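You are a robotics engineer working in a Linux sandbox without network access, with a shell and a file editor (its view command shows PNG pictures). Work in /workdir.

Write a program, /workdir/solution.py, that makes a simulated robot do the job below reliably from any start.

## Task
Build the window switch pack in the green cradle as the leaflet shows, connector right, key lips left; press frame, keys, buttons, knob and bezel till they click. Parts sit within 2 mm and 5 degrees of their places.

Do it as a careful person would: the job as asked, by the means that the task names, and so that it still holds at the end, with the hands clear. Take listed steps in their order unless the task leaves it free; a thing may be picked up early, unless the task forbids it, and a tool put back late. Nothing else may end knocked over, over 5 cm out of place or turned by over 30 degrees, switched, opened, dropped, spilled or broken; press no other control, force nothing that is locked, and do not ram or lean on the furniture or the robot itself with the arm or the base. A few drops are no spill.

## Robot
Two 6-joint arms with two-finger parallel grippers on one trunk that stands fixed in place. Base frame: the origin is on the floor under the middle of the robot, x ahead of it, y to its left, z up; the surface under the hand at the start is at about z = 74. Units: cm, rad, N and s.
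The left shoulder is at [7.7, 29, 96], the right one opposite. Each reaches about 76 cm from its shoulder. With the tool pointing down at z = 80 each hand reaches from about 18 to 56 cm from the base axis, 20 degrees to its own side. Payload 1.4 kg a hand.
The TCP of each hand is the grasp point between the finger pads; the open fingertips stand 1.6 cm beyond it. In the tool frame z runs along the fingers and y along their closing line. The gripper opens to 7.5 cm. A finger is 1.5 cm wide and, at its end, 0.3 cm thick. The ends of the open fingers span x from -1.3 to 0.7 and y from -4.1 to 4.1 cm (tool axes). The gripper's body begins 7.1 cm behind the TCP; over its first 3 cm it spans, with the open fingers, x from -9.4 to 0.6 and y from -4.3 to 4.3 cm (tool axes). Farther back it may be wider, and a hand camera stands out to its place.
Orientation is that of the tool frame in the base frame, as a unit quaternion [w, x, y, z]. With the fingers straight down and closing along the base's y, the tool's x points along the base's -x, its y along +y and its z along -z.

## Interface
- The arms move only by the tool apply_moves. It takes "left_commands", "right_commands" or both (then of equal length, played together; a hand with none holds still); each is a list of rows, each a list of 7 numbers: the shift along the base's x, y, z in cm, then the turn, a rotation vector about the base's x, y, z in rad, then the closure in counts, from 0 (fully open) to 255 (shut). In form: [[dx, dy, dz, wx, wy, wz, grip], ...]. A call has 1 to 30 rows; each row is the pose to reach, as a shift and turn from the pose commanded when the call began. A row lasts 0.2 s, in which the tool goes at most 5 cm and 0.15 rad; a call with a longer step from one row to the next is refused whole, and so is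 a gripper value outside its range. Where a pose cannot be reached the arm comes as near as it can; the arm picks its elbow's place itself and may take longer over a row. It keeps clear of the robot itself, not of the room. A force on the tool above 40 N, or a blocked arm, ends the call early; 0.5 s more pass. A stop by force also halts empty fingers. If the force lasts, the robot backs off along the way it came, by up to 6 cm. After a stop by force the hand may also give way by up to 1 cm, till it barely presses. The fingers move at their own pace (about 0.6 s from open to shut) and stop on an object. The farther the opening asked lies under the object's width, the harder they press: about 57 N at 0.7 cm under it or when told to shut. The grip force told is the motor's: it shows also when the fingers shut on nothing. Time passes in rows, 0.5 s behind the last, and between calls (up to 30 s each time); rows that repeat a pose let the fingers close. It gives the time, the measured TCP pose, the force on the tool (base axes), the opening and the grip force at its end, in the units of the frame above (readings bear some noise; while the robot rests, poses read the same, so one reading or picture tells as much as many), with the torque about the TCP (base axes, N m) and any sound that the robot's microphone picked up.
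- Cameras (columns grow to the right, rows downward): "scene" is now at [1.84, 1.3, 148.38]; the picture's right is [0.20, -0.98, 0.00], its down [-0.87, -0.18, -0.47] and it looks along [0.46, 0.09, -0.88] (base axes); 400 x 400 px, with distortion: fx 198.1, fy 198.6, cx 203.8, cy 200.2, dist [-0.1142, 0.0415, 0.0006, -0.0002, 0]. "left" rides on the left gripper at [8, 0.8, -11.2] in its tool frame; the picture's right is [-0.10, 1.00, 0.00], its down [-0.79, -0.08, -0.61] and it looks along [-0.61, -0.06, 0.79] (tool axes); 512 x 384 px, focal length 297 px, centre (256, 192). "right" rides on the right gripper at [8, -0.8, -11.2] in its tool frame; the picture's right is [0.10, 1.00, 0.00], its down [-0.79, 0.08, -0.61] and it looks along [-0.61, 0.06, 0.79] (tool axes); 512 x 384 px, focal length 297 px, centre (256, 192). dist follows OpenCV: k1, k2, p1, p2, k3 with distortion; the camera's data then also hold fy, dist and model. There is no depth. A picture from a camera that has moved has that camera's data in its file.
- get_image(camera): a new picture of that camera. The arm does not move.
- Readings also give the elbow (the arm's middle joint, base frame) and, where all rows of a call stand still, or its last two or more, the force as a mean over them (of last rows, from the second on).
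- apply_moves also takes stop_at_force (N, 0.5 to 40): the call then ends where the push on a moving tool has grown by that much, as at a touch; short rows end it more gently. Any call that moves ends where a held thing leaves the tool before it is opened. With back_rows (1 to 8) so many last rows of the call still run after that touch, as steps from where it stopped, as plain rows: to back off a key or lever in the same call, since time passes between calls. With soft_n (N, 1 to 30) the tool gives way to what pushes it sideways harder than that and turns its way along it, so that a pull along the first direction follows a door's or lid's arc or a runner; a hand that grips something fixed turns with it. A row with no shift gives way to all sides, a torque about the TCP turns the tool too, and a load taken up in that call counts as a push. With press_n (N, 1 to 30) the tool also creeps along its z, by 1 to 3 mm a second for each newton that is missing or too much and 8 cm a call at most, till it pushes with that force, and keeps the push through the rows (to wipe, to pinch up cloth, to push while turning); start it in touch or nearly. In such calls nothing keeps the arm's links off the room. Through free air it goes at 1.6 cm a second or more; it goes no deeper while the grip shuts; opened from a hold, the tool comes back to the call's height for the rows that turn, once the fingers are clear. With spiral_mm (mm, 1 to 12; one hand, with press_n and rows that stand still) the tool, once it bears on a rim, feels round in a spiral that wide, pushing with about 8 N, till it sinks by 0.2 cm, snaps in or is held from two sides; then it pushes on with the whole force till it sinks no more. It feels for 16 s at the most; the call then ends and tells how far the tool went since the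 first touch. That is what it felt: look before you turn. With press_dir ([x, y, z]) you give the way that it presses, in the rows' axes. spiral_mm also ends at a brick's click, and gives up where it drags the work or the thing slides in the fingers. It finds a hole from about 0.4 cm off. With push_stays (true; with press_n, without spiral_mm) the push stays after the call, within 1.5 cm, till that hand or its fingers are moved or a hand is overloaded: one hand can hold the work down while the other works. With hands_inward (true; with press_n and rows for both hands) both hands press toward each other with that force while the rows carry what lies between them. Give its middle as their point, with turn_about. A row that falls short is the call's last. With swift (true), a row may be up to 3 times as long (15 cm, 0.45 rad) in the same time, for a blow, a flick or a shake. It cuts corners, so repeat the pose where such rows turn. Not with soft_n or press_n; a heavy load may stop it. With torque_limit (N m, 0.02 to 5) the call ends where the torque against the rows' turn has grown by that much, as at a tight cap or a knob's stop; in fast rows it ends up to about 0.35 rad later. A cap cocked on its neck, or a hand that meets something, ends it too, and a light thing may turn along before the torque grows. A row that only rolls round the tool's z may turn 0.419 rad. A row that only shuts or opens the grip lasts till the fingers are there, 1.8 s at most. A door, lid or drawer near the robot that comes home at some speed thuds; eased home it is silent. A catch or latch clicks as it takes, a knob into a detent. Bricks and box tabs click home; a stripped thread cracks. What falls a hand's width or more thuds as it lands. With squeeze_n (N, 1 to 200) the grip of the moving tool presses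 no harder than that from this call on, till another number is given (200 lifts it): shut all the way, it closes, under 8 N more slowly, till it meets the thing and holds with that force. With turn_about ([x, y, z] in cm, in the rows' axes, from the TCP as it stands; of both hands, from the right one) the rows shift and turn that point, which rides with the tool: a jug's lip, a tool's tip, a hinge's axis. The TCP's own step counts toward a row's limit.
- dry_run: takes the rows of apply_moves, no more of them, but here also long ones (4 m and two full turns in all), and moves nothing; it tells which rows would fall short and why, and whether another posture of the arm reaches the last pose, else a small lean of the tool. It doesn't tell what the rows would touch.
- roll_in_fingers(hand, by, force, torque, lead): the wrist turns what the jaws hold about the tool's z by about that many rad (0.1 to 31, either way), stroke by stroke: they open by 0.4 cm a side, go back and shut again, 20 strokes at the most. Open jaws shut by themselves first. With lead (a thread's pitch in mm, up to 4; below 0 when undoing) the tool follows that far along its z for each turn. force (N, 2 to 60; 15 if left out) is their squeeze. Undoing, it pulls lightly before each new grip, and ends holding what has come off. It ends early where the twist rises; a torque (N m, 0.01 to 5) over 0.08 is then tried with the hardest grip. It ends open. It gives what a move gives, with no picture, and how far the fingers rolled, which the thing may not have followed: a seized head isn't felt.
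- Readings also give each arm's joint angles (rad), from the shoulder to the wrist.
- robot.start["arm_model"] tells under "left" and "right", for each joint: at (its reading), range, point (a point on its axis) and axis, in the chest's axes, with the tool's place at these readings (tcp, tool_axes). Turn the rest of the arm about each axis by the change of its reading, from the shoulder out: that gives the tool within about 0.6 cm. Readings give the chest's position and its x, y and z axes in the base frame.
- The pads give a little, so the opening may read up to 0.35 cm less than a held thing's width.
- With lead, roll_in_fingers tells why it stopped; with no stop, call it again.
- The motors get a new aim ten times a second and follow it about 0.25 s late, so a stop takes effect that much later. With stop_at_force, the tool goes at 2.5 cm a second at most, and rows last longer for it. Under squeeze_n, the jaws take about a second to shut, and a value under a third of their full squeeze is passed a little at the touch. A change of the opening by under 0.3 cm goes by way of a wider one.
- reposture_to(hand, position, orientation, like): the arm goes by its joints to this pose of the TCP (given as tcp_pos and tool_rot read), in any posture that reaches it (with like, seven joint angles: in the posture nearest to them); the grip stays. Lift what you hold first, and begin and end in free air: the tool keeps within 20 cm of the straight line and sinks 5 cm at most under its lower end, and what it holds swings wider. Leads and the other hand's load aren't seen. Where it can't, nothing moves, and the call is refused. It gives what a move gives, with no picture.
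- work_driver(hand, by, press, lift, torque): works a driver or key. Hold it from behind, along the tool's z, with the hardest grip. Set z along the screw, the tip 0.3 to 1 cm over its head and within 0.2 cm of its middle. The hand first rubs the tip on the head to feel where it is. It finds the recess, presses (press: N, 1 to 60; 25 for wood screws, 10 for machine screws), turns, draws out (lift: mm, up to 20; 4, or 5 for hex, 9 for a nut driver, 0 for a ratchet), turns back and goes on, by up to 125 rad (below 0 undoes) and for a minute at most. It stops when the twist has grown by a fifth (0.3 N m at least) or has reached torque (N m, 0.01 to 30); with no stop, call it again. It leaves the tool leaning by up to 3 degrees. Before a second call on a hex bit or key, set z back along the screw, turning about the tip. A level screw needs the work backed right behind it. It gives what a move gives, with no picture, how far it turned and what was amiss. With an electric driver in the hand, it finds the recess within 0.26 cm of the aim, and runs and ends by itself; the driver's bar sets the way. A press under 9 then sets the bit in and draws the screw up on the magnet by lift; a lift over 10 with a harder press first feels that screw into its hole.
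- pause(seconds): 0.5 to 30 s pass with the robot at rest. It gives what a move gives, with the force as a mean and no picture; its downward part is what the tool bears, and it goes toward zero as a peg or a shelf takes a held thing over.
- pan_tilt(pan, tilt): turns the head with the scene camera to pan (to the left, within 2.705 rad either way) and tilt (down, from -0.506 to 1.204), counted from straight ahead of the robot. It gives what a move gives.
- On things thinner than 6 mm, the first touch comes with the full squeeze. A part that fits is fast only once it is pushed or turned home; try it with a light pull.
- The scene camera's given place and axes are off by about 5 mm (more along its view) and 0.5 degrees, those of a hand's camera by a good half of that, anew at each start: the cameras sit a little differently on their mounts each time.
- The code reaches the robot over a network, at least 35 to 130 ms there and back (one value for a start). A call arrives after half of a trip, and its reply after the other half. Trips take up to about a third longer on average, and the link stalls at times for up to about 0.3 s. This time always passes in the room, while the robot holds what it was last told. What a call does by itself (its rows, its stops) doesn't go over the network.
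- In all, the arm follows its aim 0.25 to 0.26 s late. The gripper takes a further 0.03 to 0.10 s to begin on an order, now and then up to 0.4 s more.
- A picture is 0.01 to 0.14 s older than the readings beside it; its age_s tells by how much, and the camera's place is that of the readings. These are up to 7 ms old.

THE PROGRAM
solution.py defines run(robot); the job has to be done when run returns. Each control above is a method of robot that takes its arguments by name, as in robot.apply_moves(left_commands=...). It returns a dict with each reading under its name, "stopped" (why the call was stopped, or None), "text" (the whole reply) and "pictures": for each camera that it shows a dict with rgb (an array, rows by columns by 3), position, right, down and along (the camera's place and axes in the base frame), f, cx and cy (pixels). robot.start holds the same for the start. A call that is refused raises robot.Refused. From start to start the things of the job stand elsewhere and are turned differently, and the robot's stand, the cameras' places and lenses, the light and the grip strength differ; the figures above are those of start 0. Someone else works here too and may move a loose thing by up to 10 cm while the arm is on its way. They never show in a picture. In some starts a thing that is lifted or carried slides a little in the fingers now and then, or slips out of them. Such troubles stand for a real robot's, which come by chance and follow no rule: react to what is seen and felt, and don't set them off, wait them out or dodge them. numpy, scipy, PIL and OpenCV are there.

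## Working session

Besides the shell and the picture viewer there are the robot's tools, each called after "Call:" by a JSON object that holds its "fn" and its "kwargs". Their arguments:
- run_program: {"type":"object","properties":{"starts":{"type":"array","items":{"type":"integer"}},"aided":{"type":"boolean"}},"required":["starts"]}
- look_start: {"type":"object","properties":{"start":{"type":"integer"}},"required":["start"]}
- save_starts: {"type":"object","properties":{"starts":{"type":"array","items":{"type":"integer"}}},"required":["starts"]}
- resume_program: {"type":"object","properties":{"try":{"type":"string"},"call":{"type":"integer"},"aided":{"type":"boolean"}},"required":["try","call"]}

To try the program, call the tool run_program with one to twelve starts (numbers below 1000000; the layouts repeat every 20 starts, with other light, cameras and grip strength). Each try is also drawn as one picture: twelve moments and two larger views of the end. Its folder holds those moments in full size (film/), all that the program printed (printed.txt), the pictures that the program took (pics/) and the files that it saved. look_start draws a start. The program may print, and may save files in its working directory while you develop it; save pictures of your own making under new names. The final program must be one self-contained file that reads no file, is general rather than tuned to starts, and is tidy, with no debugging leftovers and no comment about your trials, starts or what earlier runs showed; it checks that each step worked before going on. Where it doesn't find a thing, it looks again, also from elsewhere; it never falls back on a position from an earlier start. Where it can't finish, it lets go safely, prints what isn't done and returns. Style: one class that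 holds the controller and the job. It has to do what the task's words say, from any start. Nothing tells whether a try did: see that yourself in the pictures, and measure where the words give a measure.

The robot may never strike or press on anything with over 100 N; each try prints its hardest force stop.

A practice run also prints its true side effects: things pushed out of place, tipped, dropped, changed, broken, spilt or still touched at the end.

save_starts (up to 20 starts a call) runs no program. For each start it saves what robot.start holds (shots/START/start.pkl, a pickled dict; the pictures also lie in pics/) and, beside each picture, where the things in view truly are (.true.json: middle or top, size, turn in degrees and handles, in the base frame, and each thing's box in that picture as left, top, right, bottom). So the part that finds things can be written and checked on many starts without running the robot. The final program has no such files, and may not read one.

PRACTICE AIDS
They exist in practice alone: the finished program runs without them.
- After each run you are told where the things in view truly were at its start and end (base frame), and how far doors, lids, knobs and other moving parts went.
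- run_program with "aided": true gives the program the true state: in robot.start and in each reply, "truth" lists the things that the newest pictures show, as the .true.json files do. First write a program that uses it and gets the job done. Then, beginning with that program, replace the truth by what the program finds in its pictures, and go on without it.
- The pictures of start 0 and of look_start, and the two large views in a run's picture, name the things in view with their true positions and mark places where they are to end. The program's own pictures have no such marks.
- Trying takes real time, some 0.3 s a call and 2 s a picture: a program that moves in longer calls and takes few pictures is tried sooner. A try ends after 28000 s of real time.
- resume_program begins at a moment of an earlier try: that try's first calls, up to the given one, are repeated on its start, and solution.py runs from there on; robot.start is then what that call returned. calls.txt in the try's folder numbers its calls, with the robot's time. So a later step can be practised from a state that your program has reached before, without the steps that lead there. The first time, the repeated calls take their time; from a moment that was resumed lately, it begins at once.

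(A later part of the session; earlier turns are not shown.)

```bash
                self.hand_nodes(arm)
                self.forget(thing)
                arm.held = None

    def get_ready(self):
        for choice in (0, 1, 0, 2):
            try:
                self.find_bench(choice)
                return self.calibrate_arms()
            except Setback as setback:
                print(f"Looking again: {setback}.")
        raise Setback("the cradle was not found")

    def build_in(self, step):
        for attempt in range(8):
            try:
                if attempt:
                    self.recover()
                arm = self.fetch(step)
                thing = arm.held
                self.insert(arm, step)
                self.secure(thing, step)
                return self.record(thing, step)
            except (Setback, self.robot.Refused) as setback:
                print(f"Trying again: {setback}.")
        raise Setback(f"the {step.kind} could not be built in")

    def build(self):
        try:
            self.get_ready()
            for step in STEPS:
                self.build_in(step)
            print("The switch pack is built.")
        except (Setback, self.robot.Refused) as setback:
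            print(f"Giving up: {setback}. Not done: {', '.join(step.kind for step in STEPS[len(self.built):])}.")
            with contextlib.suppress(Setback, self.robot.Refused):
                self.recover()
        for arm in self.arms:
            with contextlib.suppress(Setback, self.robot.Refused):
                self.withdraw(arm)
E
cat > /tmp/a.py <<'E'
import sys;sys.path.insert(0,'/workdir/dev')
from ed import *
sub('a','import functools','import contextlib\nimport functools')
sub('b','# The faces that','''# Where a finger may press on a part.
PRESS_SPOTS = {
    "housing": [(x, -0.3, 0.58) for x in (0, -5.5, 5.5)], "board": [(x, 1.0, 0.16) for x in (0, -2.6, 2.6)],
    "pad": [(0, 1.0, 0.22), (-4, -0.3, 0.22), (4, -0.3, 0.22)], "frame": [(x, 0, 0.3) for x in (0, -4.1, 4.1)],
    "bezel": [(x, 0, 1.49) for x in (0, -4.3, 4.2)], "pusher": [(0, 0, 2.0)], "key": [(0, 0, 1.74)],
    "button": [(0, 0, 1.47)], "knob": [(0, 0, 2.05)],
}

# The faces that''')
put('h','''
    def seat(self, step):
        """Where a part belongs, given where the part that guides it has been seen."""
        base = world(self.base_of(step))
        return pose((*base[:2, 3], TABLE), (0, 0, heading(base))) @ step.seat

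    def base_of(self, step):
        return next(thing for thing in [self.cradle] + self.built if thing.kind == step.base)

    def besides(self, thing):
        return [other for other in self.things if other is not thing]
''')
sub('h','others, cells = [other for other in self.things if other is not thing], self.cells()','others, cells = self.besides(thing), self.cells()')
sub('h','obstacles = [other for other in self.things if other is not thing]','obstacles = self.besides(thing)')
sub('g','self.things = [other for other in self.things if other is not thing]','self.things = self.besides(thing)')
E
python3 /tmp/a.py
cat > e13.py <<'E'
import builtins
def print(*a,**k):
    if 'file' in k: return builtins.print(*a,**k)
    L('PRINT',*a)
class Dev2(Dev):
    def tr(s,th):
        c=[x for x in getattr(s.robot,'__dict__').get('truth',[]) if NAMES.get(x['name'])==th.kind]
        if c: x=min(c,key=lambda x:norm(x['centre']-world(th)[:3,3]));return x['centre'],x['yaw'],x['tilt'],x['foot_top_z']
    def build_in(s,step): L('=====',step.kind,s.robot.n,s.robot.t);s.step=step;return super().build_in(step)
    def align(s,arm,step,sc): super().align(arm,step,sc);L('sunk',s.robot.n,s.rel(arm,step))
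    def press(s,arm,T,p,f): r=super().press(arm,T,p,f);L('press',f,s.robot.n,((moved(s.tool(arm),p)-moved(T,p))@s.bench.local[:3,:3]*10).round(1));return r
    def take_hold(s,arm,plan): super().take_hold(arm,plan);L('gap',s.robot.n,arm.gap,plan.width,mm(inverse(plan.grip),arm.held.local))
    def seat_error(s,th,st): e=super().seat_error(th,st);L('seat',mm(s.seat(st),world(th)),round(th.share,2),s.tr(th));return e
    def tap(s,th,spot,f): L('TAP',th.kind,spot,f);return super().tap(th,spot,f)
    def view_point(s,p,*a,**k): r=super().view_point(p,*a,**k);L('  view',moved(inverse(s.bench.local),p)[:2].round(),r and r.name);return r
    def survey(s,v,h): super().survey(v,h);s.robot.mark('survey',n=s.robot.n,clutter=s.clutter,promise=s.promise,bare=s.bare)
def run(robot):
    t=Tap(robot); b=Dev2(t)
    try: b.build();builtins.print(len(b.built),b.snaps,b.pops)
    except Exception: L(traceback.format_exc()); builtins.print('EXC',len(b.built))
E
cat > t.py <<'E'
from replay import *
ims=[]
for run,s in [(15,0),(15,1),(15,4),(15,10),(12,6),(12,8)]:
    C=calls(rundir(run,s))
    class R:
        start=C[0][2]
        def get_image(s,camera): return [c[2] for c in C if c[0]=='get_image'][0]
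    b=SwitchPackBuilder(R());b.withdraw=lambda a:0
    for c in C[1:]:
        if c[0]=='get_image':break
        b.note(c[2])
    b.find_bench(0);v,h=b.overview();c=b.cells();g=cv2.resize(c.astype('f'),None,fx=12,fy=12,interpolation=cv2.INTER_LINEAR)
    im=u8(sample(v.image,project(v,g)[0]))[...,::-1].copy();k=b.clutter*b.on_mat(c,1.5)
    for (i,j),x in np.ndenumerate(k):
        if x>0: cv2.circle(im,(j*12+6,i*12+6),int(1+4*x),(0,0,255),1)
        elif not b.bare[i,j]: cv2.circle(im,(j*12+6,i*12+6),1,(0,255,255),1)
    ims.append(cv2.resize(im[::-1],(520,390)))
cv2.imwrite('/tmp/m.png',np.vstack([np.hstack(ims[:3]),np.hstack(ims[3:])]))
E
python3 t.py
```

```text
(no output)
```

View /tmp/m.png

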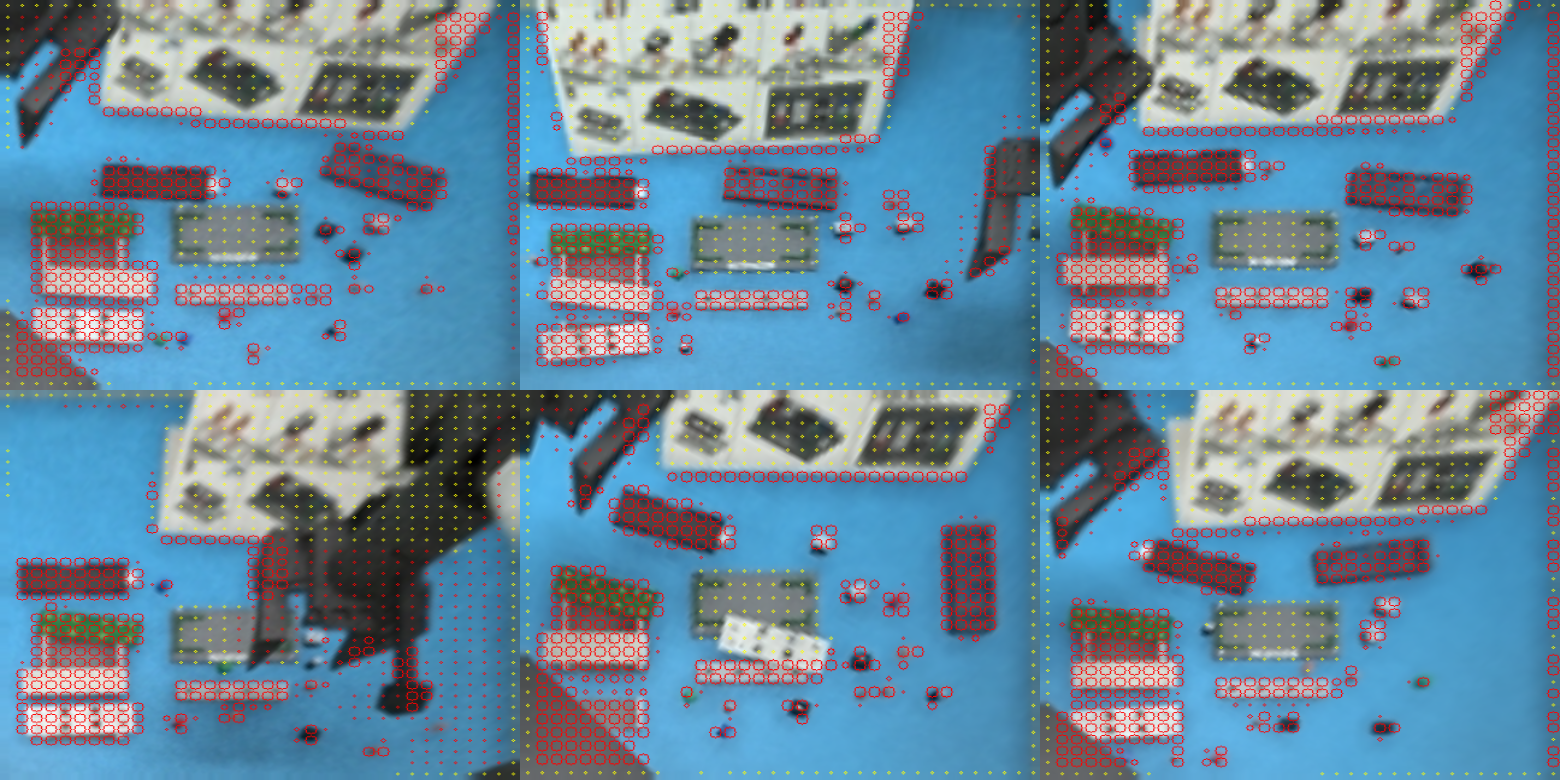

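```bash
cd /workdir/dev && wc -l src/*.py && cat src/a_geo.py src/b_shapes.py
```

```text
   151 src/a_geo.py
   203 src/b_shapes.py
   194 src/c_vis.py
   202 src/d_find.py
   149 src/e_kin.py
   245 src/f_move.py
   402 src/g_see.py
    85 src/h_plan.py
   342 src/i_job.py
  1973 total
"""Builds the window switch pack in its cradle.

Lengths are in cm, angles in rad unless a name or a comment says degrees. A pose is a 4 x 4 matrix. A part's own frame
has x toward the connector, y toward the pins and z up, with the origin in the middle of its underside.
"""
import contextlib
import functools
import itertools
from types import SimpleNamespace as Record

import cv2
import numpy as np
from numpy.lib.stride_tricks import sliding_window_view
from scipy import fft, ndimage


# ---------------------------------------------------------------------------------------------------------- poses

def rotation(vector):
    return cv2.Rodrigues(np.array(vector, float))[0]


def rotvec(matrix):
    """Rotation vector of a rotation matrix, exact for tiny angles too."""
    half = np.array([matrix[2, 1] - matrix[1, 2], matrix[0, 2] - matrix[2, 0], matrix[1, 0] - matrix[0, 1]]) / 2
    sine, cosine = np.sqrt(half @ half), (np.trace(matrix) - 1) / 2
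    if sine > 1e-6:
        return half * np.arctan2(sine, cosine) / sine
    return half if cosine > 0 else cv2.Rodrigues(np.array(matrix))[0].ravel()


def pose(position=(0, 0, 0), turn=(0, 0, 0)):
    """Pose from a position and a rotation vector or matrix."""
    result = np.eye(4)
    result[:3, :3] = rotation(turn) if np.ndim(turn) == 1 else turn
    result[:3, 3] = position
    return result


def inverse(a):
    return pose(-a[:3, 3] @ a[:3, :3], a[:3, :3].T)


def moved(a, points):
    return np.asarray(points) @ a[:3, :3].T + a[:3, 3]


def carried(poses, points):
    """Like moved, for many poses at once."""
    return points @ np.swapaxes(poses[..., :3, :3], -1, -2) + poses[..., None, :3, 3]


def offset(a, b):
    """Shift and turn that lead from pose a to pose b, in the axes of a."""
    return np.concatenate([(b[:3, 3] - a[:3, 3]) @ a[:3, :3], rotvec(a[:3, :3].T @ b[:3, :3])])


def raised(a, height):
    return pose((0, 0, height)) @ a


def heading(a):
    return np.arctan2(a[1, 0], a[0, 0])


def norm(vectors):
    return np.linalg.norm(vectors, axis=-1)


def unit(vectors):
    return vectors / (norm(vectors)[..., None] + 1e-12)


def squared_up(matrix):
    left, _, right = np.linalg.svd(matrix)
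    return left @ right


def quaternion_matrix(quaternion):
    vector = np.array(quaternion[1:], float)
    return rotation(unit(vector) * 2 * np.arctan2(norm(vector), quaternion[0]))


def node(local, parent=None, shape=None, sigma=None, **more):
    """A rigid thing, placed relative to its parent. With sigma (3 shifts, 3 turns) pictures may correct its pose."""
    return Record(local=local, prior=local, parent=parent, shape=shape, sigma=sigma, lit=True, **more)


def world(thing):
    return thing.local if thing.parent is None else world(thing.parent) @ thing.local


def lineage(thing):
    return [] if thing is None else [thing] + lineage(thing.parent)


def among(thing, things):
    return any(thing is other for other in things)


# --------------------------------------------------------------------------------------------------------- shapes

def solid(lower, upper, colour, probed=True):
    """Convex solid between two rings of points. The edges of a probed one are looked for in pictures."""
    lower, upper = np.array(lower, float), np.array(upper, float)
    corners = np.vstack([lower, upper])
    pairs = [(i, (i + 1) % len(lower)) for i in range(len(lower))]
    faces = [lower, upper] + [np.array([lower[i], lower[j], upper[j], upper[i]]) for i, j in pairs]
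    normals = unit(np.array([np.cross(face, np.roll(face, -1, 0)).sum(0) for face in faces]))
    centres = np.array([face.mean(0) for face in faces])
    normals *= np.sign(((centres - corners.mean(0)) * normals).sum(1))[:, None]
    edges = [(upper[i], upper[j]) for i, j in pairs]
    if norm(upper[0] - lower[0]) > 0.03:
        edges += [(lower[i], lower[j]) for i, j in pairs] + list(zip(lower, upper))
    return Record(corners=corners, normals=normals, levels=(normals * centres).sum(1),
                  colour=np.array(colour, np.float32), edges=edges if probed else [])


def prism(outline, z0, z1, colour, probed=True):
    return solid([(x, y, z0) for x, y in outline], [(x, y, z1) for x, y in outline], colour, probed)


def block(x0, x1, y0, y1, z0, z1, colour, probed=True):
    return prism([(x0, y0), (x1, y0), (x1, y1), (x0, y1)], z0, z1, colour, probed)


def slab(half_x, half_y, z0, z1, colour, x=0.0, y=0.0, probed=True):
    return block(x - half_x, x + half_x, y - half_y, y + half_y, z0, z1, colour, probed)


def disc(x, y, radius, z0, z1, colour, sides=10, probed=True):
    angles = np.arange(sides) * 2 * np.pi / sides
    radius *= 2 / (1 + np.cos(np.pi / sides))
    return prism(np.c_[x + radius * np.cos(angles), y + radius * np.sin(angles)], z0, z1, colour, probed)


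def shape_of(solids, piece=0.45):
    """Joins solids, and cuts their edges into the short pieces that are looked for in pictures."""
    starts, steps = [np.zeros((0, 3))], [np.zeros((0, 3))]
    for a, b in (edge for part in solids for edge in part.edges):
        count = max(1, round(norm(b - a) / piece))
        starts.append(a + (np.arange(count)[:, None] + 0.5) / count * (b - a))
        steps.append(np.tile((b - a) / count, (count, 1)))
    corners = np.vstack([part.corners for part in solids])
    return Record(solids=solids, mids=np.vstack(starts), spans=np.vstack(steps), low=corners.min(0),
                  high=corners.max(0))



def box_corners(shape):
    return np.array(list(itertools.product(*zip(shape.low, shape.high))))

# ------------------------------------------------------------------------------------------- the parts of the job

TABLE = 74.0
PLATE = 0.75
MAT = (80, 160, 205)
BOTH = (1, -1)
CORNERS = list(itertools.product(BOTH, BOTH))
KEY_COLUMN, BUTTON_COLUMN, ROW = 2.1, 5.8, 1.2
PINS = [(4.2, 1.4), (-4.2, 1.4)]


def cradle_shape():
    def wall(x0, x1, y0, y1, cut_x, cut_y):
        foot = [(x0, y0), (x1, y0), (x1, y1), (x0, y1)]
        top = [(x0 + cut_x, y0 + cut_y), (x1, y0 + cut_y), (x1, y1), (x0 + cut_x, y1)]
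        green = (55, 115, 65)
        return [prism(foot, 0, 0.46, green), solid([(*p, 0.46) for p in foot], [(*p, 0.63) for p in top], green)]

    solids = [block(-8.37, 9.19, -4.79, 4.79, -PLATE, 0, (125, 125, 125)),
              block(-3.11, 3.11, -4.57, -3.64, 0, 0.04, (210, 210, 200)), *wall(-7.44, -8.03, -3.14, 3.14, -0.13, 0)]
    for sy in BOTH:
        solids += wall(7.44, 8.03, sy * 1.26, sy * 3.14, 0.13, 0)
    for sx, sy in CORNERS:
        solids += wall(sx * 4.01, sx * 7.44, sy * 2.55, sy * 3.14, 0, sy * 0.13)
        solids.append(disc(0.4 + sx * 7.8, sy * 4.02, 0.38, 0.05, 0.2, (185, 185, 180)))
    return shape_of(solids)


def rack_shape():
    holes = [slab(0.47, 0.47, 0.85, 0.855, (70, 70, 70), x) for x in (-6, -2, 2, 6)]
    return shape_of([slab(7.63, 1.42, 0, 0.85, (185, 187, 187))] + holes)


def rails_shape():
    rails = [slab(0.4, 6.2, 0.25, 1.24, (185, 187, 187), s * 5.2) for s in BOTH]
    return shape_of([slab(6.21, 6.21, 0, 0.25, (110, 110, 110))] + rails)


def rest_shape():
    rails = [slab(0.5, 2.4, 0.2, 0.98, (185, 187, 187), s * 5.2) for s in BOTH]
    return shape_of([slab(5.7, 2.4, 0, 0.2, (110, 110, 110))] + rails)


def housing_shape():
    grey = (60, 58, 60)
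    solids = [slab(7.4, 2.5, 0, 0.55, grey), block(7.4, 8.86, -1.13, 1.13, 0, 0.93, (200, 197, 187))]
    solids += [block(sx * 7.24, sx * 7.4, -2.5, 2.5, 0.55, 1.14, grey) for sx in BOTH]
    solids += [block(sx * 1.52, sx * 7.24, sy * 2.35, sy * 2.5, 0.55, 1.14, grey) for sx, sy in CORNERS]
    return shape_of(solids + [disc(x, y, 0.15, 0.55, 1.8, grey, 6, False) for x, y in PINS])


def board_shape():
    solids = [slab(7.1, 2.2, 0, 0.16, (35, 120, 55))]
    for x, y in PINS:
        solids += [disc(x, y, 0.39, 0.16, 0.165, (205, 210, 200)), disc(x, y, 0.23, 0.16, 0.17, (30, 30, 30), 8)]
    for (sx, sy), x in itertools.product(CORNERS, (KEY_COLUMN, BUTTON_COLUMN)):
        solids.append(disc(sx * x, sy * ROW, 0.425, 0.16, 0.165, (205, 170, 60)))
    return shape_of(solids)


def pad_shape():
    beige = (215, 207, 187)
    solids = [slab(7.11, 2.21, 0, 0.22, beige)] + [disc(x, y, 0.23, 0.22, 0.225, (40, 40, 40), 8) for x, y in PINS]
    for (sx, sy), x in itertools.product(CORNERS, (KEY_COLUMN, BUTTON_COLUMN)):
        solids.append(disc(sx * x, sy * ROW, 0.435, 0.22, 0.45, beige))
    return shape_of(solids)


def frame_shape():
    white = (225, 222, 210)
    solids = [slab(7.4, 2.51, 0, 0.3, white)] + [disc(x, y, 0.22, 0.3, 0.305, (50, 50, 50), 8) for x, y in PINS]
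    for sx, sy in CORNERS:
        post, socket = (sx * BUTTON_COLUMN, sy * ROW), (sx * KEY_COLUMN, sy * ROW)
        solids += [slab(0.55, 0.55, 0.3, 0.7, white, *post), slab(0.31, 0.31, 0.7, 1.3, white, *post),
                   slab(0.85, 0.85, 0.3, 0.62, white, *socket), slab(0.67, 0.67, 0.62, 1.09, white, *socket),
                   slab(0.525, 0.525, 1.09, 1.095, (70, 70, 65), *socket)]
    return shape_of(solids)


def bezel_shape():
    grey = (92, 92, 95)
    solids = [block(-0.6, 0.6, -2.2, 2.2, 1.25, 1.49, grey)]
    for s in BOTH:
        solids += [block(s * 3.59, s * 4.95, -2.2, 2.2, 1.25, 1.49, grey),
                   block(s * 6.61, s * 7.79, -2.2, 2.2, 1.25, 1.49, grey),
                   block(-7.79, 7.79, s * 2.2, s * 2.86, 1.25, 1.49, grey),
                   block(-7.79, 7.79, s * 2.44, s * 2.86, 0, 1.25, grey),
                   block(s * 7.25, s * 7.79, -2.44, 2.44, 0, 1.25, grey)]
    solids += [block(sx * 4.95, sx * 6.61, sy * 2.04, sy * 2.2, 1.25, 1.49, grey) for sx, sy in CORNERS]
    return shape_of(solids)


def pusher_shape():
    rings = [[(sx * half, sy * half, z) for sx, sy in ((1, 1), (-1, 1), (-1, -1), (1, -1))]
             for half, z in ((0.29, 0), (0.395, 0.24), (0.395, 1.84), (0.29, 2))]
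    return shape_of([solid(a, b, (235, 135, 65)) for a, b in zip(rings, rings[1:])], 0.35)


def key_shape(cap, mark):
    def section(x, low, top):
        return [(x, s * y, z) for s in BOTH for y, z in ((0.925, low), (0.925, top - 0.15), (0.84, top))[::s]]

    sections = [section(-1.38, 1.53, 1.77), section(-0.27, 1.43, 1.76), section(1.04, 1.38, 1.56)]
    arrow = prism([(-0.74, 0), (-0.24, -0.33), (-0.24, 0.33)], 1.765, 1.78, mark)
    return shape_of([slab(1.1, 0.93, 0, 1.45, (40, 45, 50)), arrow]
                    + [solid(a, b, cap) for a, b in zip(sections, sections[1:])], 0.35)


def button_shape(colour):
    return shape_of([slab(0.69, 0.69, 0, 1.47, colour)], 0.35)


def knob_shape():
    black = (35, 42, 48)
    return shape_of([disc(0, 0, 0.735, 0, 1.95, black, 14), disc(0, 0, 0.56, 2.04, 2.06, (165, 165, 165), 12)], 0.35)


def finger_shape(side):
    def ring(up, inner, outer):
        back = -FINGER_HALF - 0.85 * (up - FINGER_SECTIONS[0, 0])
        return [(x, side * y, FINGER_END - up) for x, y in ((FINGER_HALF, inner), (FINGER_HALF, outer), (back, outer), (back, inner))]

    rings = [ring(*section) for section in FINGER_SECTIONS]
    return shape_of([solid(a, b, (60, 62, 62), k < 2) for k, (a, b) in enumerate(zip(rings, rings[1:]))])


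FINGER_END, FINGER_HALF = 1.62, 0.65
FINGERTIP = np.array([0, 0, FINGER_END - 0.4])
FINGER_SECTIONS = np.array([(0.22, -0.01, 0.268), (2.85, 0.065, 0.753), (6.68, 0.314, 2.33), (8.92, 0.32, 2.33)])
FINGERS = [finger_shape(side) for side in BOTH]
FINGER_SKIN = np.array([(x, y, FINGER_END - up) for up in (0, 0.4, 0.8, 1.3, 2, 2.8, 4, 5.5)
                        for x in np.linspace(FINGER_HALF, -FINGER_HALF - 0.8 * up, int(3.6 + min(up, 3) * 1.4))
                        for y in (0, np.interp(up, FINGER_SECTIONS[:, 0], FINGER_SECTIONS[:, 2]))])
KNUCKLES = np.array([(x, y * half, z) for x, half, z in ((-9.4, 4.3, -7.1), (9.5, 2, -10)) for y in np.linspace(-1, 1, 5)])
HAND_SPHERES = np.array([(x, y, -8.6, 3.2) for x in (-7, -2) for y in (-3.4, 3.4)]
                        + [(-4.4, 0, -13, 4), (-4.4, 0, -17, 4.5), (3.5, 0, -12.5, 1.6), (8.3, 0, -11.6, 1.9)])
PALM = shape_of([block(-9.4, 0.6, -4.3, 4.3, -9.6, -6.2, (60, 62, 62), False),
                 disc(-4.4, 0, 3, -20, -9.6, (60, 62, 62), 8, False)])
SHAPES = {
    "cradle": cradle_shape(), "rack": rack_shape(), "rails": rails_shape(), "rest": rest_shape(),
    "housing": housing_shape(), "board": board_shape(),
    "pad": pad_shape(), "frame": frame_shape(), "bezel": bezel_shape(), "pusher": pusher_shape(), "knob": knob_shape(),
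    "silver key": key_shape((185, 188, 185), (25, 25, 25)), "black key": key_shape((45, 43, 42), (195, 195, 190)),
    "red button": button_shape((185, 50, 45)), "green button": button_shape((55, 145, 75)),
    "blue button": button_shape((55, 85, 175)),
    "leaflet": shape_of([block(-21.5, 21.5, 0, 12, -1, 30, (205, 200, 188), False)]),
    "chest": shape_of([block(-12, 16.5, -42, 42, 79, 85.3, (60, 60, 60), False)]),
}

STANDS = ["rack", "rails", "rest"]
LONG = ["housing", "board", "pad", "frame", "bezel"]

# The leaflet's steps: the part, the part that guides it, its place, how far over that place it first meets something,
# and whether it clicks.
STEPS = [Record(kind=kind, base=base, seat=pose((x, y, z)), entry=entry, clicks=clicks) for kind, base, x, y, z, entry, clicks in [
    ("housing", "cradle", 0, 0, 0.8, 0.6, False),
    ("board", "housing", 0, 0, 1.38, 1.2, False),
    ("pad", "housing", 0, 0, 1.52, 1.05, False),
    ("frame", "housing", 0, 0, 1.96, 0.6, True),
    *[("pusher", "frame", sx * KEY_COLUMN, sy * ROW, 1.93, 1.1, False) for sx in (-1, 1) for sy in BOTH],
    *[("silver key", "frame", -KEY_COLUMN, sy * ROW, 2.58, 0.55, True) for sy in BOTH],
    *[("black key", "frame", KEY_COLUMN, sy * ROW, 2.58, 0.55, True) for sy in BOTH],
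    ("red button", "frame", -BUTTON_COLUMN, -ROW, 2.67, 0.65, True),
    ("knob", "frame", -BUTTON_COLUMN, ROW, 2.67, 0.65, True),
    ("green button", "frame", BUTTON_COLUMN, -ROW, 2.67, 0.65, True),
    ("blue button", "frame", BUTTON_COLUMN, ROW, 2.67, 0.65, True),
    ("bezel", "frame", 0, 0, 1.7, 1.8, True),
]]

# Where a part is taken from above: x, the directions (degrees from x) that the hand may face, the width between the
# fingers, the height of the top there, and how deep the fingertips go below it. With the first of these it is built in.
ALONG, ACROSS_IT, ALL_ROUND = (0, 180), (90, 270), (0, 90, 180, 270)
HANDLES = {
    "housing": [((-2.5, 2.5), ALONG, 5.0, 1.15, [0.9]), ((-5.8, 5.8), ALONG, 5.0, 1.15, [0.95]),
                ((-7.32,), ACROSS_IT, 0.16, 1.15, [0.55]), ((8.05,), ACROSS_IT, 1.62, 1.15, [0.58])],
    "board": [((0,), ALONG, 4.4, 0.16, [0.6, 0.4, 0.16]), ((-5.8, -3, 3, 5.8), ALONG, 4.4, 0.16, [0.65, 0.16])],
    "pad": [((0,), ALONG, 4.42, 0.22, [0.7, 0.45, 0.22]), ((-5.8, -3, 3, 5.8), ALONG, 4.42, 0.22, [0.7, 0.22])],
    "frame": [((0,), ALONG, 5.0, 0.3, [0.65, 0.3]), ((-4, 4), ALONG, 5.0, 0.3, [0.7, 0.3])],
    "bezel": [((0,), ALONG, 5.72, 1.49, [1.05]), ((-6, -3, 3, 6), ALONG, 5.72, 1.49, [1.2]),
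              ((-4.27, 0, 4.27), ACROSS_IT, 1.3, 1.49, [0.9])],
    "pusher": [((0,), ALL_ROUND, 0.8, 2.0, [0.95])],
    "key": [((0,), ALONG, 1.88, 1.76, [1.05])],
    "button": [((0,), ALL_ROUND, 1.4, 1.47, [1.0])],
    "knob": [((0,), range(0, 360, 15), 1.48, 2.05, [1.15])],
}

# Where a finger may press on a part.
PRESS_SPOTS = {
    "housing": [(x, -0.3, 0.58) for x in (0, -5.5, 5.5)], "board": [(x, 1.0, 0.16) for x in (0, -2.6, 2.6)],
    "pad": [(0, 1.0, 0.22), (-4, -0.3, 0.22), (4, -0.3, 0.22)], "frame": [(x, 0, 0.3) for x in (0, -4.1, 4.1)],
    "bezel": [(x, 0, 1.49) for x in (0, -4.3, 4.2)], "pusher": [(0, 0, 2.0)], "key": [(0, 0, 1.74)],
    "button": [(0, 0, 1.47)], "knob": [(0, 0, 2.05)],
}

# The faces that a small part may lie on, as turns from upright, each with the angle (degrees) after which it looks the same.
ON_SIDE, ON_END, ON_TOP = rotation((np.pi / 2, 0, 0)), rotation((0, np.pi / 2, 0)), rotation((np.pi, 0, 0))
LIES = {
    "pusher": [(np.eye(3), 90), (ON_END, 180)],
    "knob": [(np.eye(3), 15), (ON_END, 360), (ON_TOP, 15)],
    "button": [(np.eye(3), 90), (ON_END, 360), (ON_TOP, 90)],
    "key": [(turn, 360) for turn in (np.eye(3), ON_SIDE, ON_SIDE.T, ON_END, ON_END.T, ON_TOP)],
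}
```

```bash
cd /workdir/dev && cat src/c_vis.py
```

```text
# ------------------------------------------------------------------------------------- fitting shapes to pictures

def project(view, points, camera=None):
    """Pixels and depths of points given in the base frame."""
    camera = world(view) if camera is None else camera
    local = (points - camera[:3, 3]) @ camera[:3, :3]
    return local[..., :2] / np.maximum(local[..., 2:], 0.1) * view.focal + view.centre, local[..., 2]


def rays(view, pixels):
    flat = (np.asarray(pixels) - view.centre) / view.focal
    return np.concatenate([flat, np.ones_like(flat[..., :1])], -1) @ world(view)[:3, :3].T


def on_plane(view, pixels, height):
    origin, way = world(view)[:3, 3], rays(view, pixels)
    return origin + way * (height - origin[2]) / np.minimum(way[..., 2:], -1e-3)


def sample(image, pixels):
    grid = np.asarray(pixels, np.float32).reshape(len(pixels), -1, 2)
    values = cv2.remap(image, grid, None, cv2.INTER_LINEAR, borderMode=cv2.BORDER_REPLICATE)
    return values.reshape(pixels.shape[:-1] + image.shape[2:])


def cast(view, things, pixels):
    """What the pixels should show: depth, colour and the index of the thing (-1 for the mat)."""
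    camera, ways = world(view), rays(view, pixels)
    depth, owner = np.full(len(pixels), 1e3), np.full(len(pixels), -1)
    colour = np.tile(np.float32(MAT), (len(pixels), 1))
    u, v = pixels[:, 0].copy(), pixels[:, 1].copy()
    first, last = pixels.min(0), pixels.max(0)
    for index, thing in enumerate(things):
        place = world(thing)
        seen_from = inverse(place) @ camera
        box, ahead = project(view, box_corners(thing.shape), seen_from)
        if ahead.max() < 1 or (box.min(0) > last).any() or (box.max(0) < first).any():
            continue
        for part in thing.shape.solids:
            outline = project(view, part.corners, seen_from)[0]
            (u0, v0), (u1, v1) = outline.min(0), outline.max(0)
            near = np.flatnonzero((u >= u0) & (u <= u1) & (v >= v0) & (v <= v1))
            if not len(near):
                continue
            normals = part.normals @ place[:3, :3].T
            slope = normals @ ways[near].T + 1e-12
            reach = (part.levels - part.normals @ seen_from[:3, 3])[:, None] / slope
            entries = np.where(slope < 0, reach, 0)
            entry = entries.max(0)
            hit = (entry > 0) & (entry < np.where(slope > 0, reach, 1e3).min(0)) & (entry < depth[near])
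            shade = 0.58 + 0.42 * thing.lit * np.maximum(normals[entries[:, hit].argmax(0), 2], -0.4)
            near = near[hit]
            depth[near], owner[near], colour[near] = entry[hit], index, shade[:, None] * part.colour
    return depth, colour, owner


GLARE = 0.22  # pixels by which a bright face looks larger than it is
ACROSS = np.arange(-3.25, 3.3, 0.5)
WINDOW = np.arange(-4, 4.1, 0.5)
SPREAD = np.exp(-0.5 * ((WINDOW[:, None] - ACROSS[1:] + 0.25) / 1.1) ** 2).astype(np.float32) * 0.181


def probes(view, thing, scene, most=260):
    """The visible pieces of a thing's edges, each with the run of colour that is expected across it."""
    place = world(thing)
    mids, spans = thing.shape.mids, thing.shape.spans
    pixel, depth = project(view, moved(place, mids))
    along = project(view, moved(place, mids + spans / 2))[0] - project(view, moved(place, mids - spans / 2))[0]
    normal = unit(along[:, ::-1] * (1, -1))
    keep = np.flatnonzero((depth > 2) & (norm(along) > 1.2) & (sample(view.usable, pixel) > 0.99))
    things = [thing] + [other for other in scene if other is not thing]
    if len(keep):
        sides = pixel[keep, None] + normal[keep, None] * np.array([-0.1, 0.1])[:, None]
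        far, colour, _ = cast(view, things, sides.reshape(-1, 2))
        in_front = np.abs(far.reshape(-1, 2).min(1) - depth[keep]) < 0.006 * depth[keep]
        keep = keep[in_front & (norm(colour[::2] - colour[1::2]) > 22)]
    if not len(keep):
        return None
    keep = keep[np.linspace(0, len(keep) - 1, min(most, len(keep))).astype(int)]
    line = pixel[keep, None] + normal[keep, None] * ACROSS[:, None]
    far, colour, owner = (a.reshape(len(keep), len(ACROSS), *a.shape[1:]) for a in cast(view, things, line.reshape(-1, 2)))
    steps = np.diff(colour, axis=1)
    foreign = np.where(far[:, 1:] < far[:, :-1], owner[:, 1:], owner[:, :-1]) != 0
    foreign[:, len(ACROSS) // 2 - 1] = False
    jump = steps[:, len(ACROSS) // 2 - 1]
    hue_change = norm(unit(colour[:, len(ACROSS) // 2 - 1] + 25) - unit(colour[:, len(ACROSS) // 2] + 25))
    muting = np.float32(np.clip(2.5 * hue_change, 0, 0.55))[:, None, None]
    template = SPREAD @ (steps - muting * steps.mean(2, keepdims=True))
    strength = np.sqrt((template ** 2).sum((1, 2))) + 1e-3
    return Record(view=view, thing=thing, index=keep, points=mids[keep], pixel=pixel[keep], normal=normal[keep],
                  along=along[keep], jump=jump, muting=muting, template=template / strength[:, None, None], strength=strength,
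                  crowding=(norm(steps) * foreign).sum(1) / (norm(jump) + 1))


def match(probe, reach):
    """Looks for each piece of edge within reach pixels across it; notes where it lies and how well it agrees."""
    shifts = np.arange(-reach - 0.5, reach + 0.6, 0.5)
    across = np.arange(len(shifts) + len(WINDOW) + 5) * 0.5 + shifts[0] + WINDOW[0] - 1.5
    grid = (probe.pixel[:, None, None] + probe.normal[:, None, None] * across[:, None]
            + probe.along[:, None, None] * np.linspace(-0.32, 0.32, 5)[:, None, None])
    run = sample(probe.view.image, grid).mean(1)
    run -= probe.muting * run.mean(2, keepdims=True)
    slope = ndimage.gaussian_filter1d(run, 1.2, axis=1, order=1, mode="nearest")[:, 3:-3]
    likeness = np.einsum("nsck,nkc->ns", sliding_window_view(slope, len(WINDOW), axis=1), probe.template)
    support = norm(probe.template)
    support = np.minimum(1, 5 * support / (support.max(1, keepdims=True) + 1e-9))
    energy = np.einsum("nsk,nk->ns", sliding_window_view((slope ** 2).sum(2), len(WINDOW), axis=1), support)
    score = likeness / np.sqrt(energy + (0.15 * probe.strength[:, None]) ** 2 + 6)
    peak = (likeness[:, 1:-1] >= likeness[:, :-2]) & (likeness[:, 1:-1] > likeness[:, 2:])
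    score = np.where(peak, np.clip(score[:, 1:-1], 0, 1), 0)
    best = (score * (1 - 0.25 * (shifts[1:-1] / reach) ** 2)).argmax(1)
    rows = np.arange(len(best))
    before, top, after = (likeness[rows, best + k] for k in range(3))
    probe.shift = shifts[best + 1] + np.clip(0.25 * (after - before) / np.maximum(2 * top - before - after, 1e-6), -0.25, 0.25)
    probe.shift += GLARE * np.tanh(probe.jump.mean(1) / 40)
    probe.score = score[rows, best]
    probe.target = probe.pixel + probe.normal * probe.shift[:, None]
    variance = 0.25 ** 2 + (3.0 / np.maximum(top, 0.1)) ** 2 + (0.8 * probe.crowding) ** 2 + (1 / norm(probe.along)) ** 2
    probe.weight = np.clip((probe.score - 0.4) / 0.35, 0, 1) / variance
    return probe


def slide(probe, reach):
    """Looks for all pieces of edge together, shifted by up to reach pixels in any direction."""
    view = probe.view
    if not hasattr(view, "slopes"):
        soft = cv2.GaussianBlur(view.image, (0, 0), 1.3)
        view.slopes = np.concatenate([cv2.Sobel(soft, -1, 1, 0), cv2.Sobel(soft, -1, 0, 1)], 2) / 8
        view.slopes *= (view.usable / np.sqrt((view.slopes ** 2).sum(2) + 30))[..., None]
    reach = int(reach)
    padded = np.pad(view.slopes, ((reach, reach), (reach, reach), (0, 0)))
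    wanted = (probe.normal[:, :, None] * unit(probe.jump)[:, None]).reshape(-1, 6).astype(np.float32)
    total = np.zeros((2 * reach + 1,) * 2)
    for (u, v), direction in zip(np.round(probe.pixel).astype(int), wanted):
        total += np.maximum(padded[v:v + 2 * reach + 1, u:u + 2 * reach + 1] @ direction, 0) ** 2
    rows, columns = np.mgrid[-reach:reach + 1, -reach:reach + 1]
    best = (total * (1 - 0.1 * (rows ** 2 + columns ** 2) / reach ** 2)).argmax()
    probe.target = probe.pixel + (columns.flat[best], rows.flat[best])
    probe.weight = np.full(len(wanted), 5 / len(wanted))
    return probe


def adjust(measured, free, tolerance):
    """Moves the free nodes so that the edges fall where they were found. Returns the information gained."""
    size = 6 * len(free)
    stiffness = np.concatenate([1 / np.square(item.sigma) for item in free])
    for scale in (4, 2, 1, 1):
        information, pull = np.zeros((size, size)), np.zeros(size)
        for probe in measured:
            camera, points = world(probe.view), moved(world(probe.thing), probe.points)
            pixel, depth = project(probe.view, points)
            miss = ((probe.target - pixel) * probe.normal).sum(1)
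            slope = np.c_[probe.normal * probe.view.focal, -((pixel - probe.view.centre) * probe.normal).sum(1)]
            slope = slope / depth[:, None] @ camera[:3, :3].T
            jacobian = np.zeros((len(miss), size))
            for k, item in enumerate(free):
                sign = among(item, lineage(probe.thing)) - among(item, lineage(probe.view))
                if sign:
                    place = world(item)
                    jacobian[:, 6 * k:6 * k + 3] = sign * slope @ place[:3, :3]
                    jacobian[:, 6 * k + 3:6 * k + 6] = sign * np.cross(points - place[:3, 3], slope) @ place[:3, :3]
            weight = probe.weight / (1 + (miss / (tolerance * scale)) ** 2) ** 2
            information += jacobian.T @ (jacobian * weight[:, None])
            pull += jacobian.T @ (miss * weight)
        drift = np.concatenate([offset(item.prior, item.local) for item in free])
        step = np.linalg.solve(information + np.diag(stiffness), pull - stiffness * drift)
        for item, change in zip(free, step.reshape(-1, 6)):
            item.local = item.local @ pose(change[:3], change[3:])
    return information


def fit(pairs, free, scene, reaches=(4, 2, 1.5)):
    """Fits the free nodes to the pictures. pairs lists (view, thing); a reach over 6 pixels is searched as a whole.

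    The result tells for each pair the share of its edges that were found, and how many there are in view.
    """
    result = Record(share=np.zeros(len(pairs)), count=np.zeros(len(pairs)), information=np.zeros((6 * len(free),) * 2))
    for reach in reaches:
        found = [probes(view, thing, scene) for view, thing in pairs]
        measured = [(slide if reach > 6 else match)(probe, reach) for probe in found if probe]
        if measured and free:
            result.information = adjust(measured, free, 50 if reach > 6 else 0.3 + 0.4 * reach)
    result.found = found
    for k, probe in enumerate(found):
        if probe:
            pixel, depth = project(probe.view, moved(world(probe.thing), probe.points))
            miss = ((probe.target - pixel) * probe.normal).sum(1) / np.hypot(1, 0.04 * probe.view.focal / depth)
            probe.miss = miss
            worth = np.minimum(norm(probe.jump), 90) * np.minimum(norm(probe.along), 5)
            result.share[k] = np.average(np.clip((probe.score - 0.3) / 0.35, 0, 1) * np.exp(-miss ** 4), weights=worth + 1e-6)
            result.count[k] = len(miss)
    return result
```

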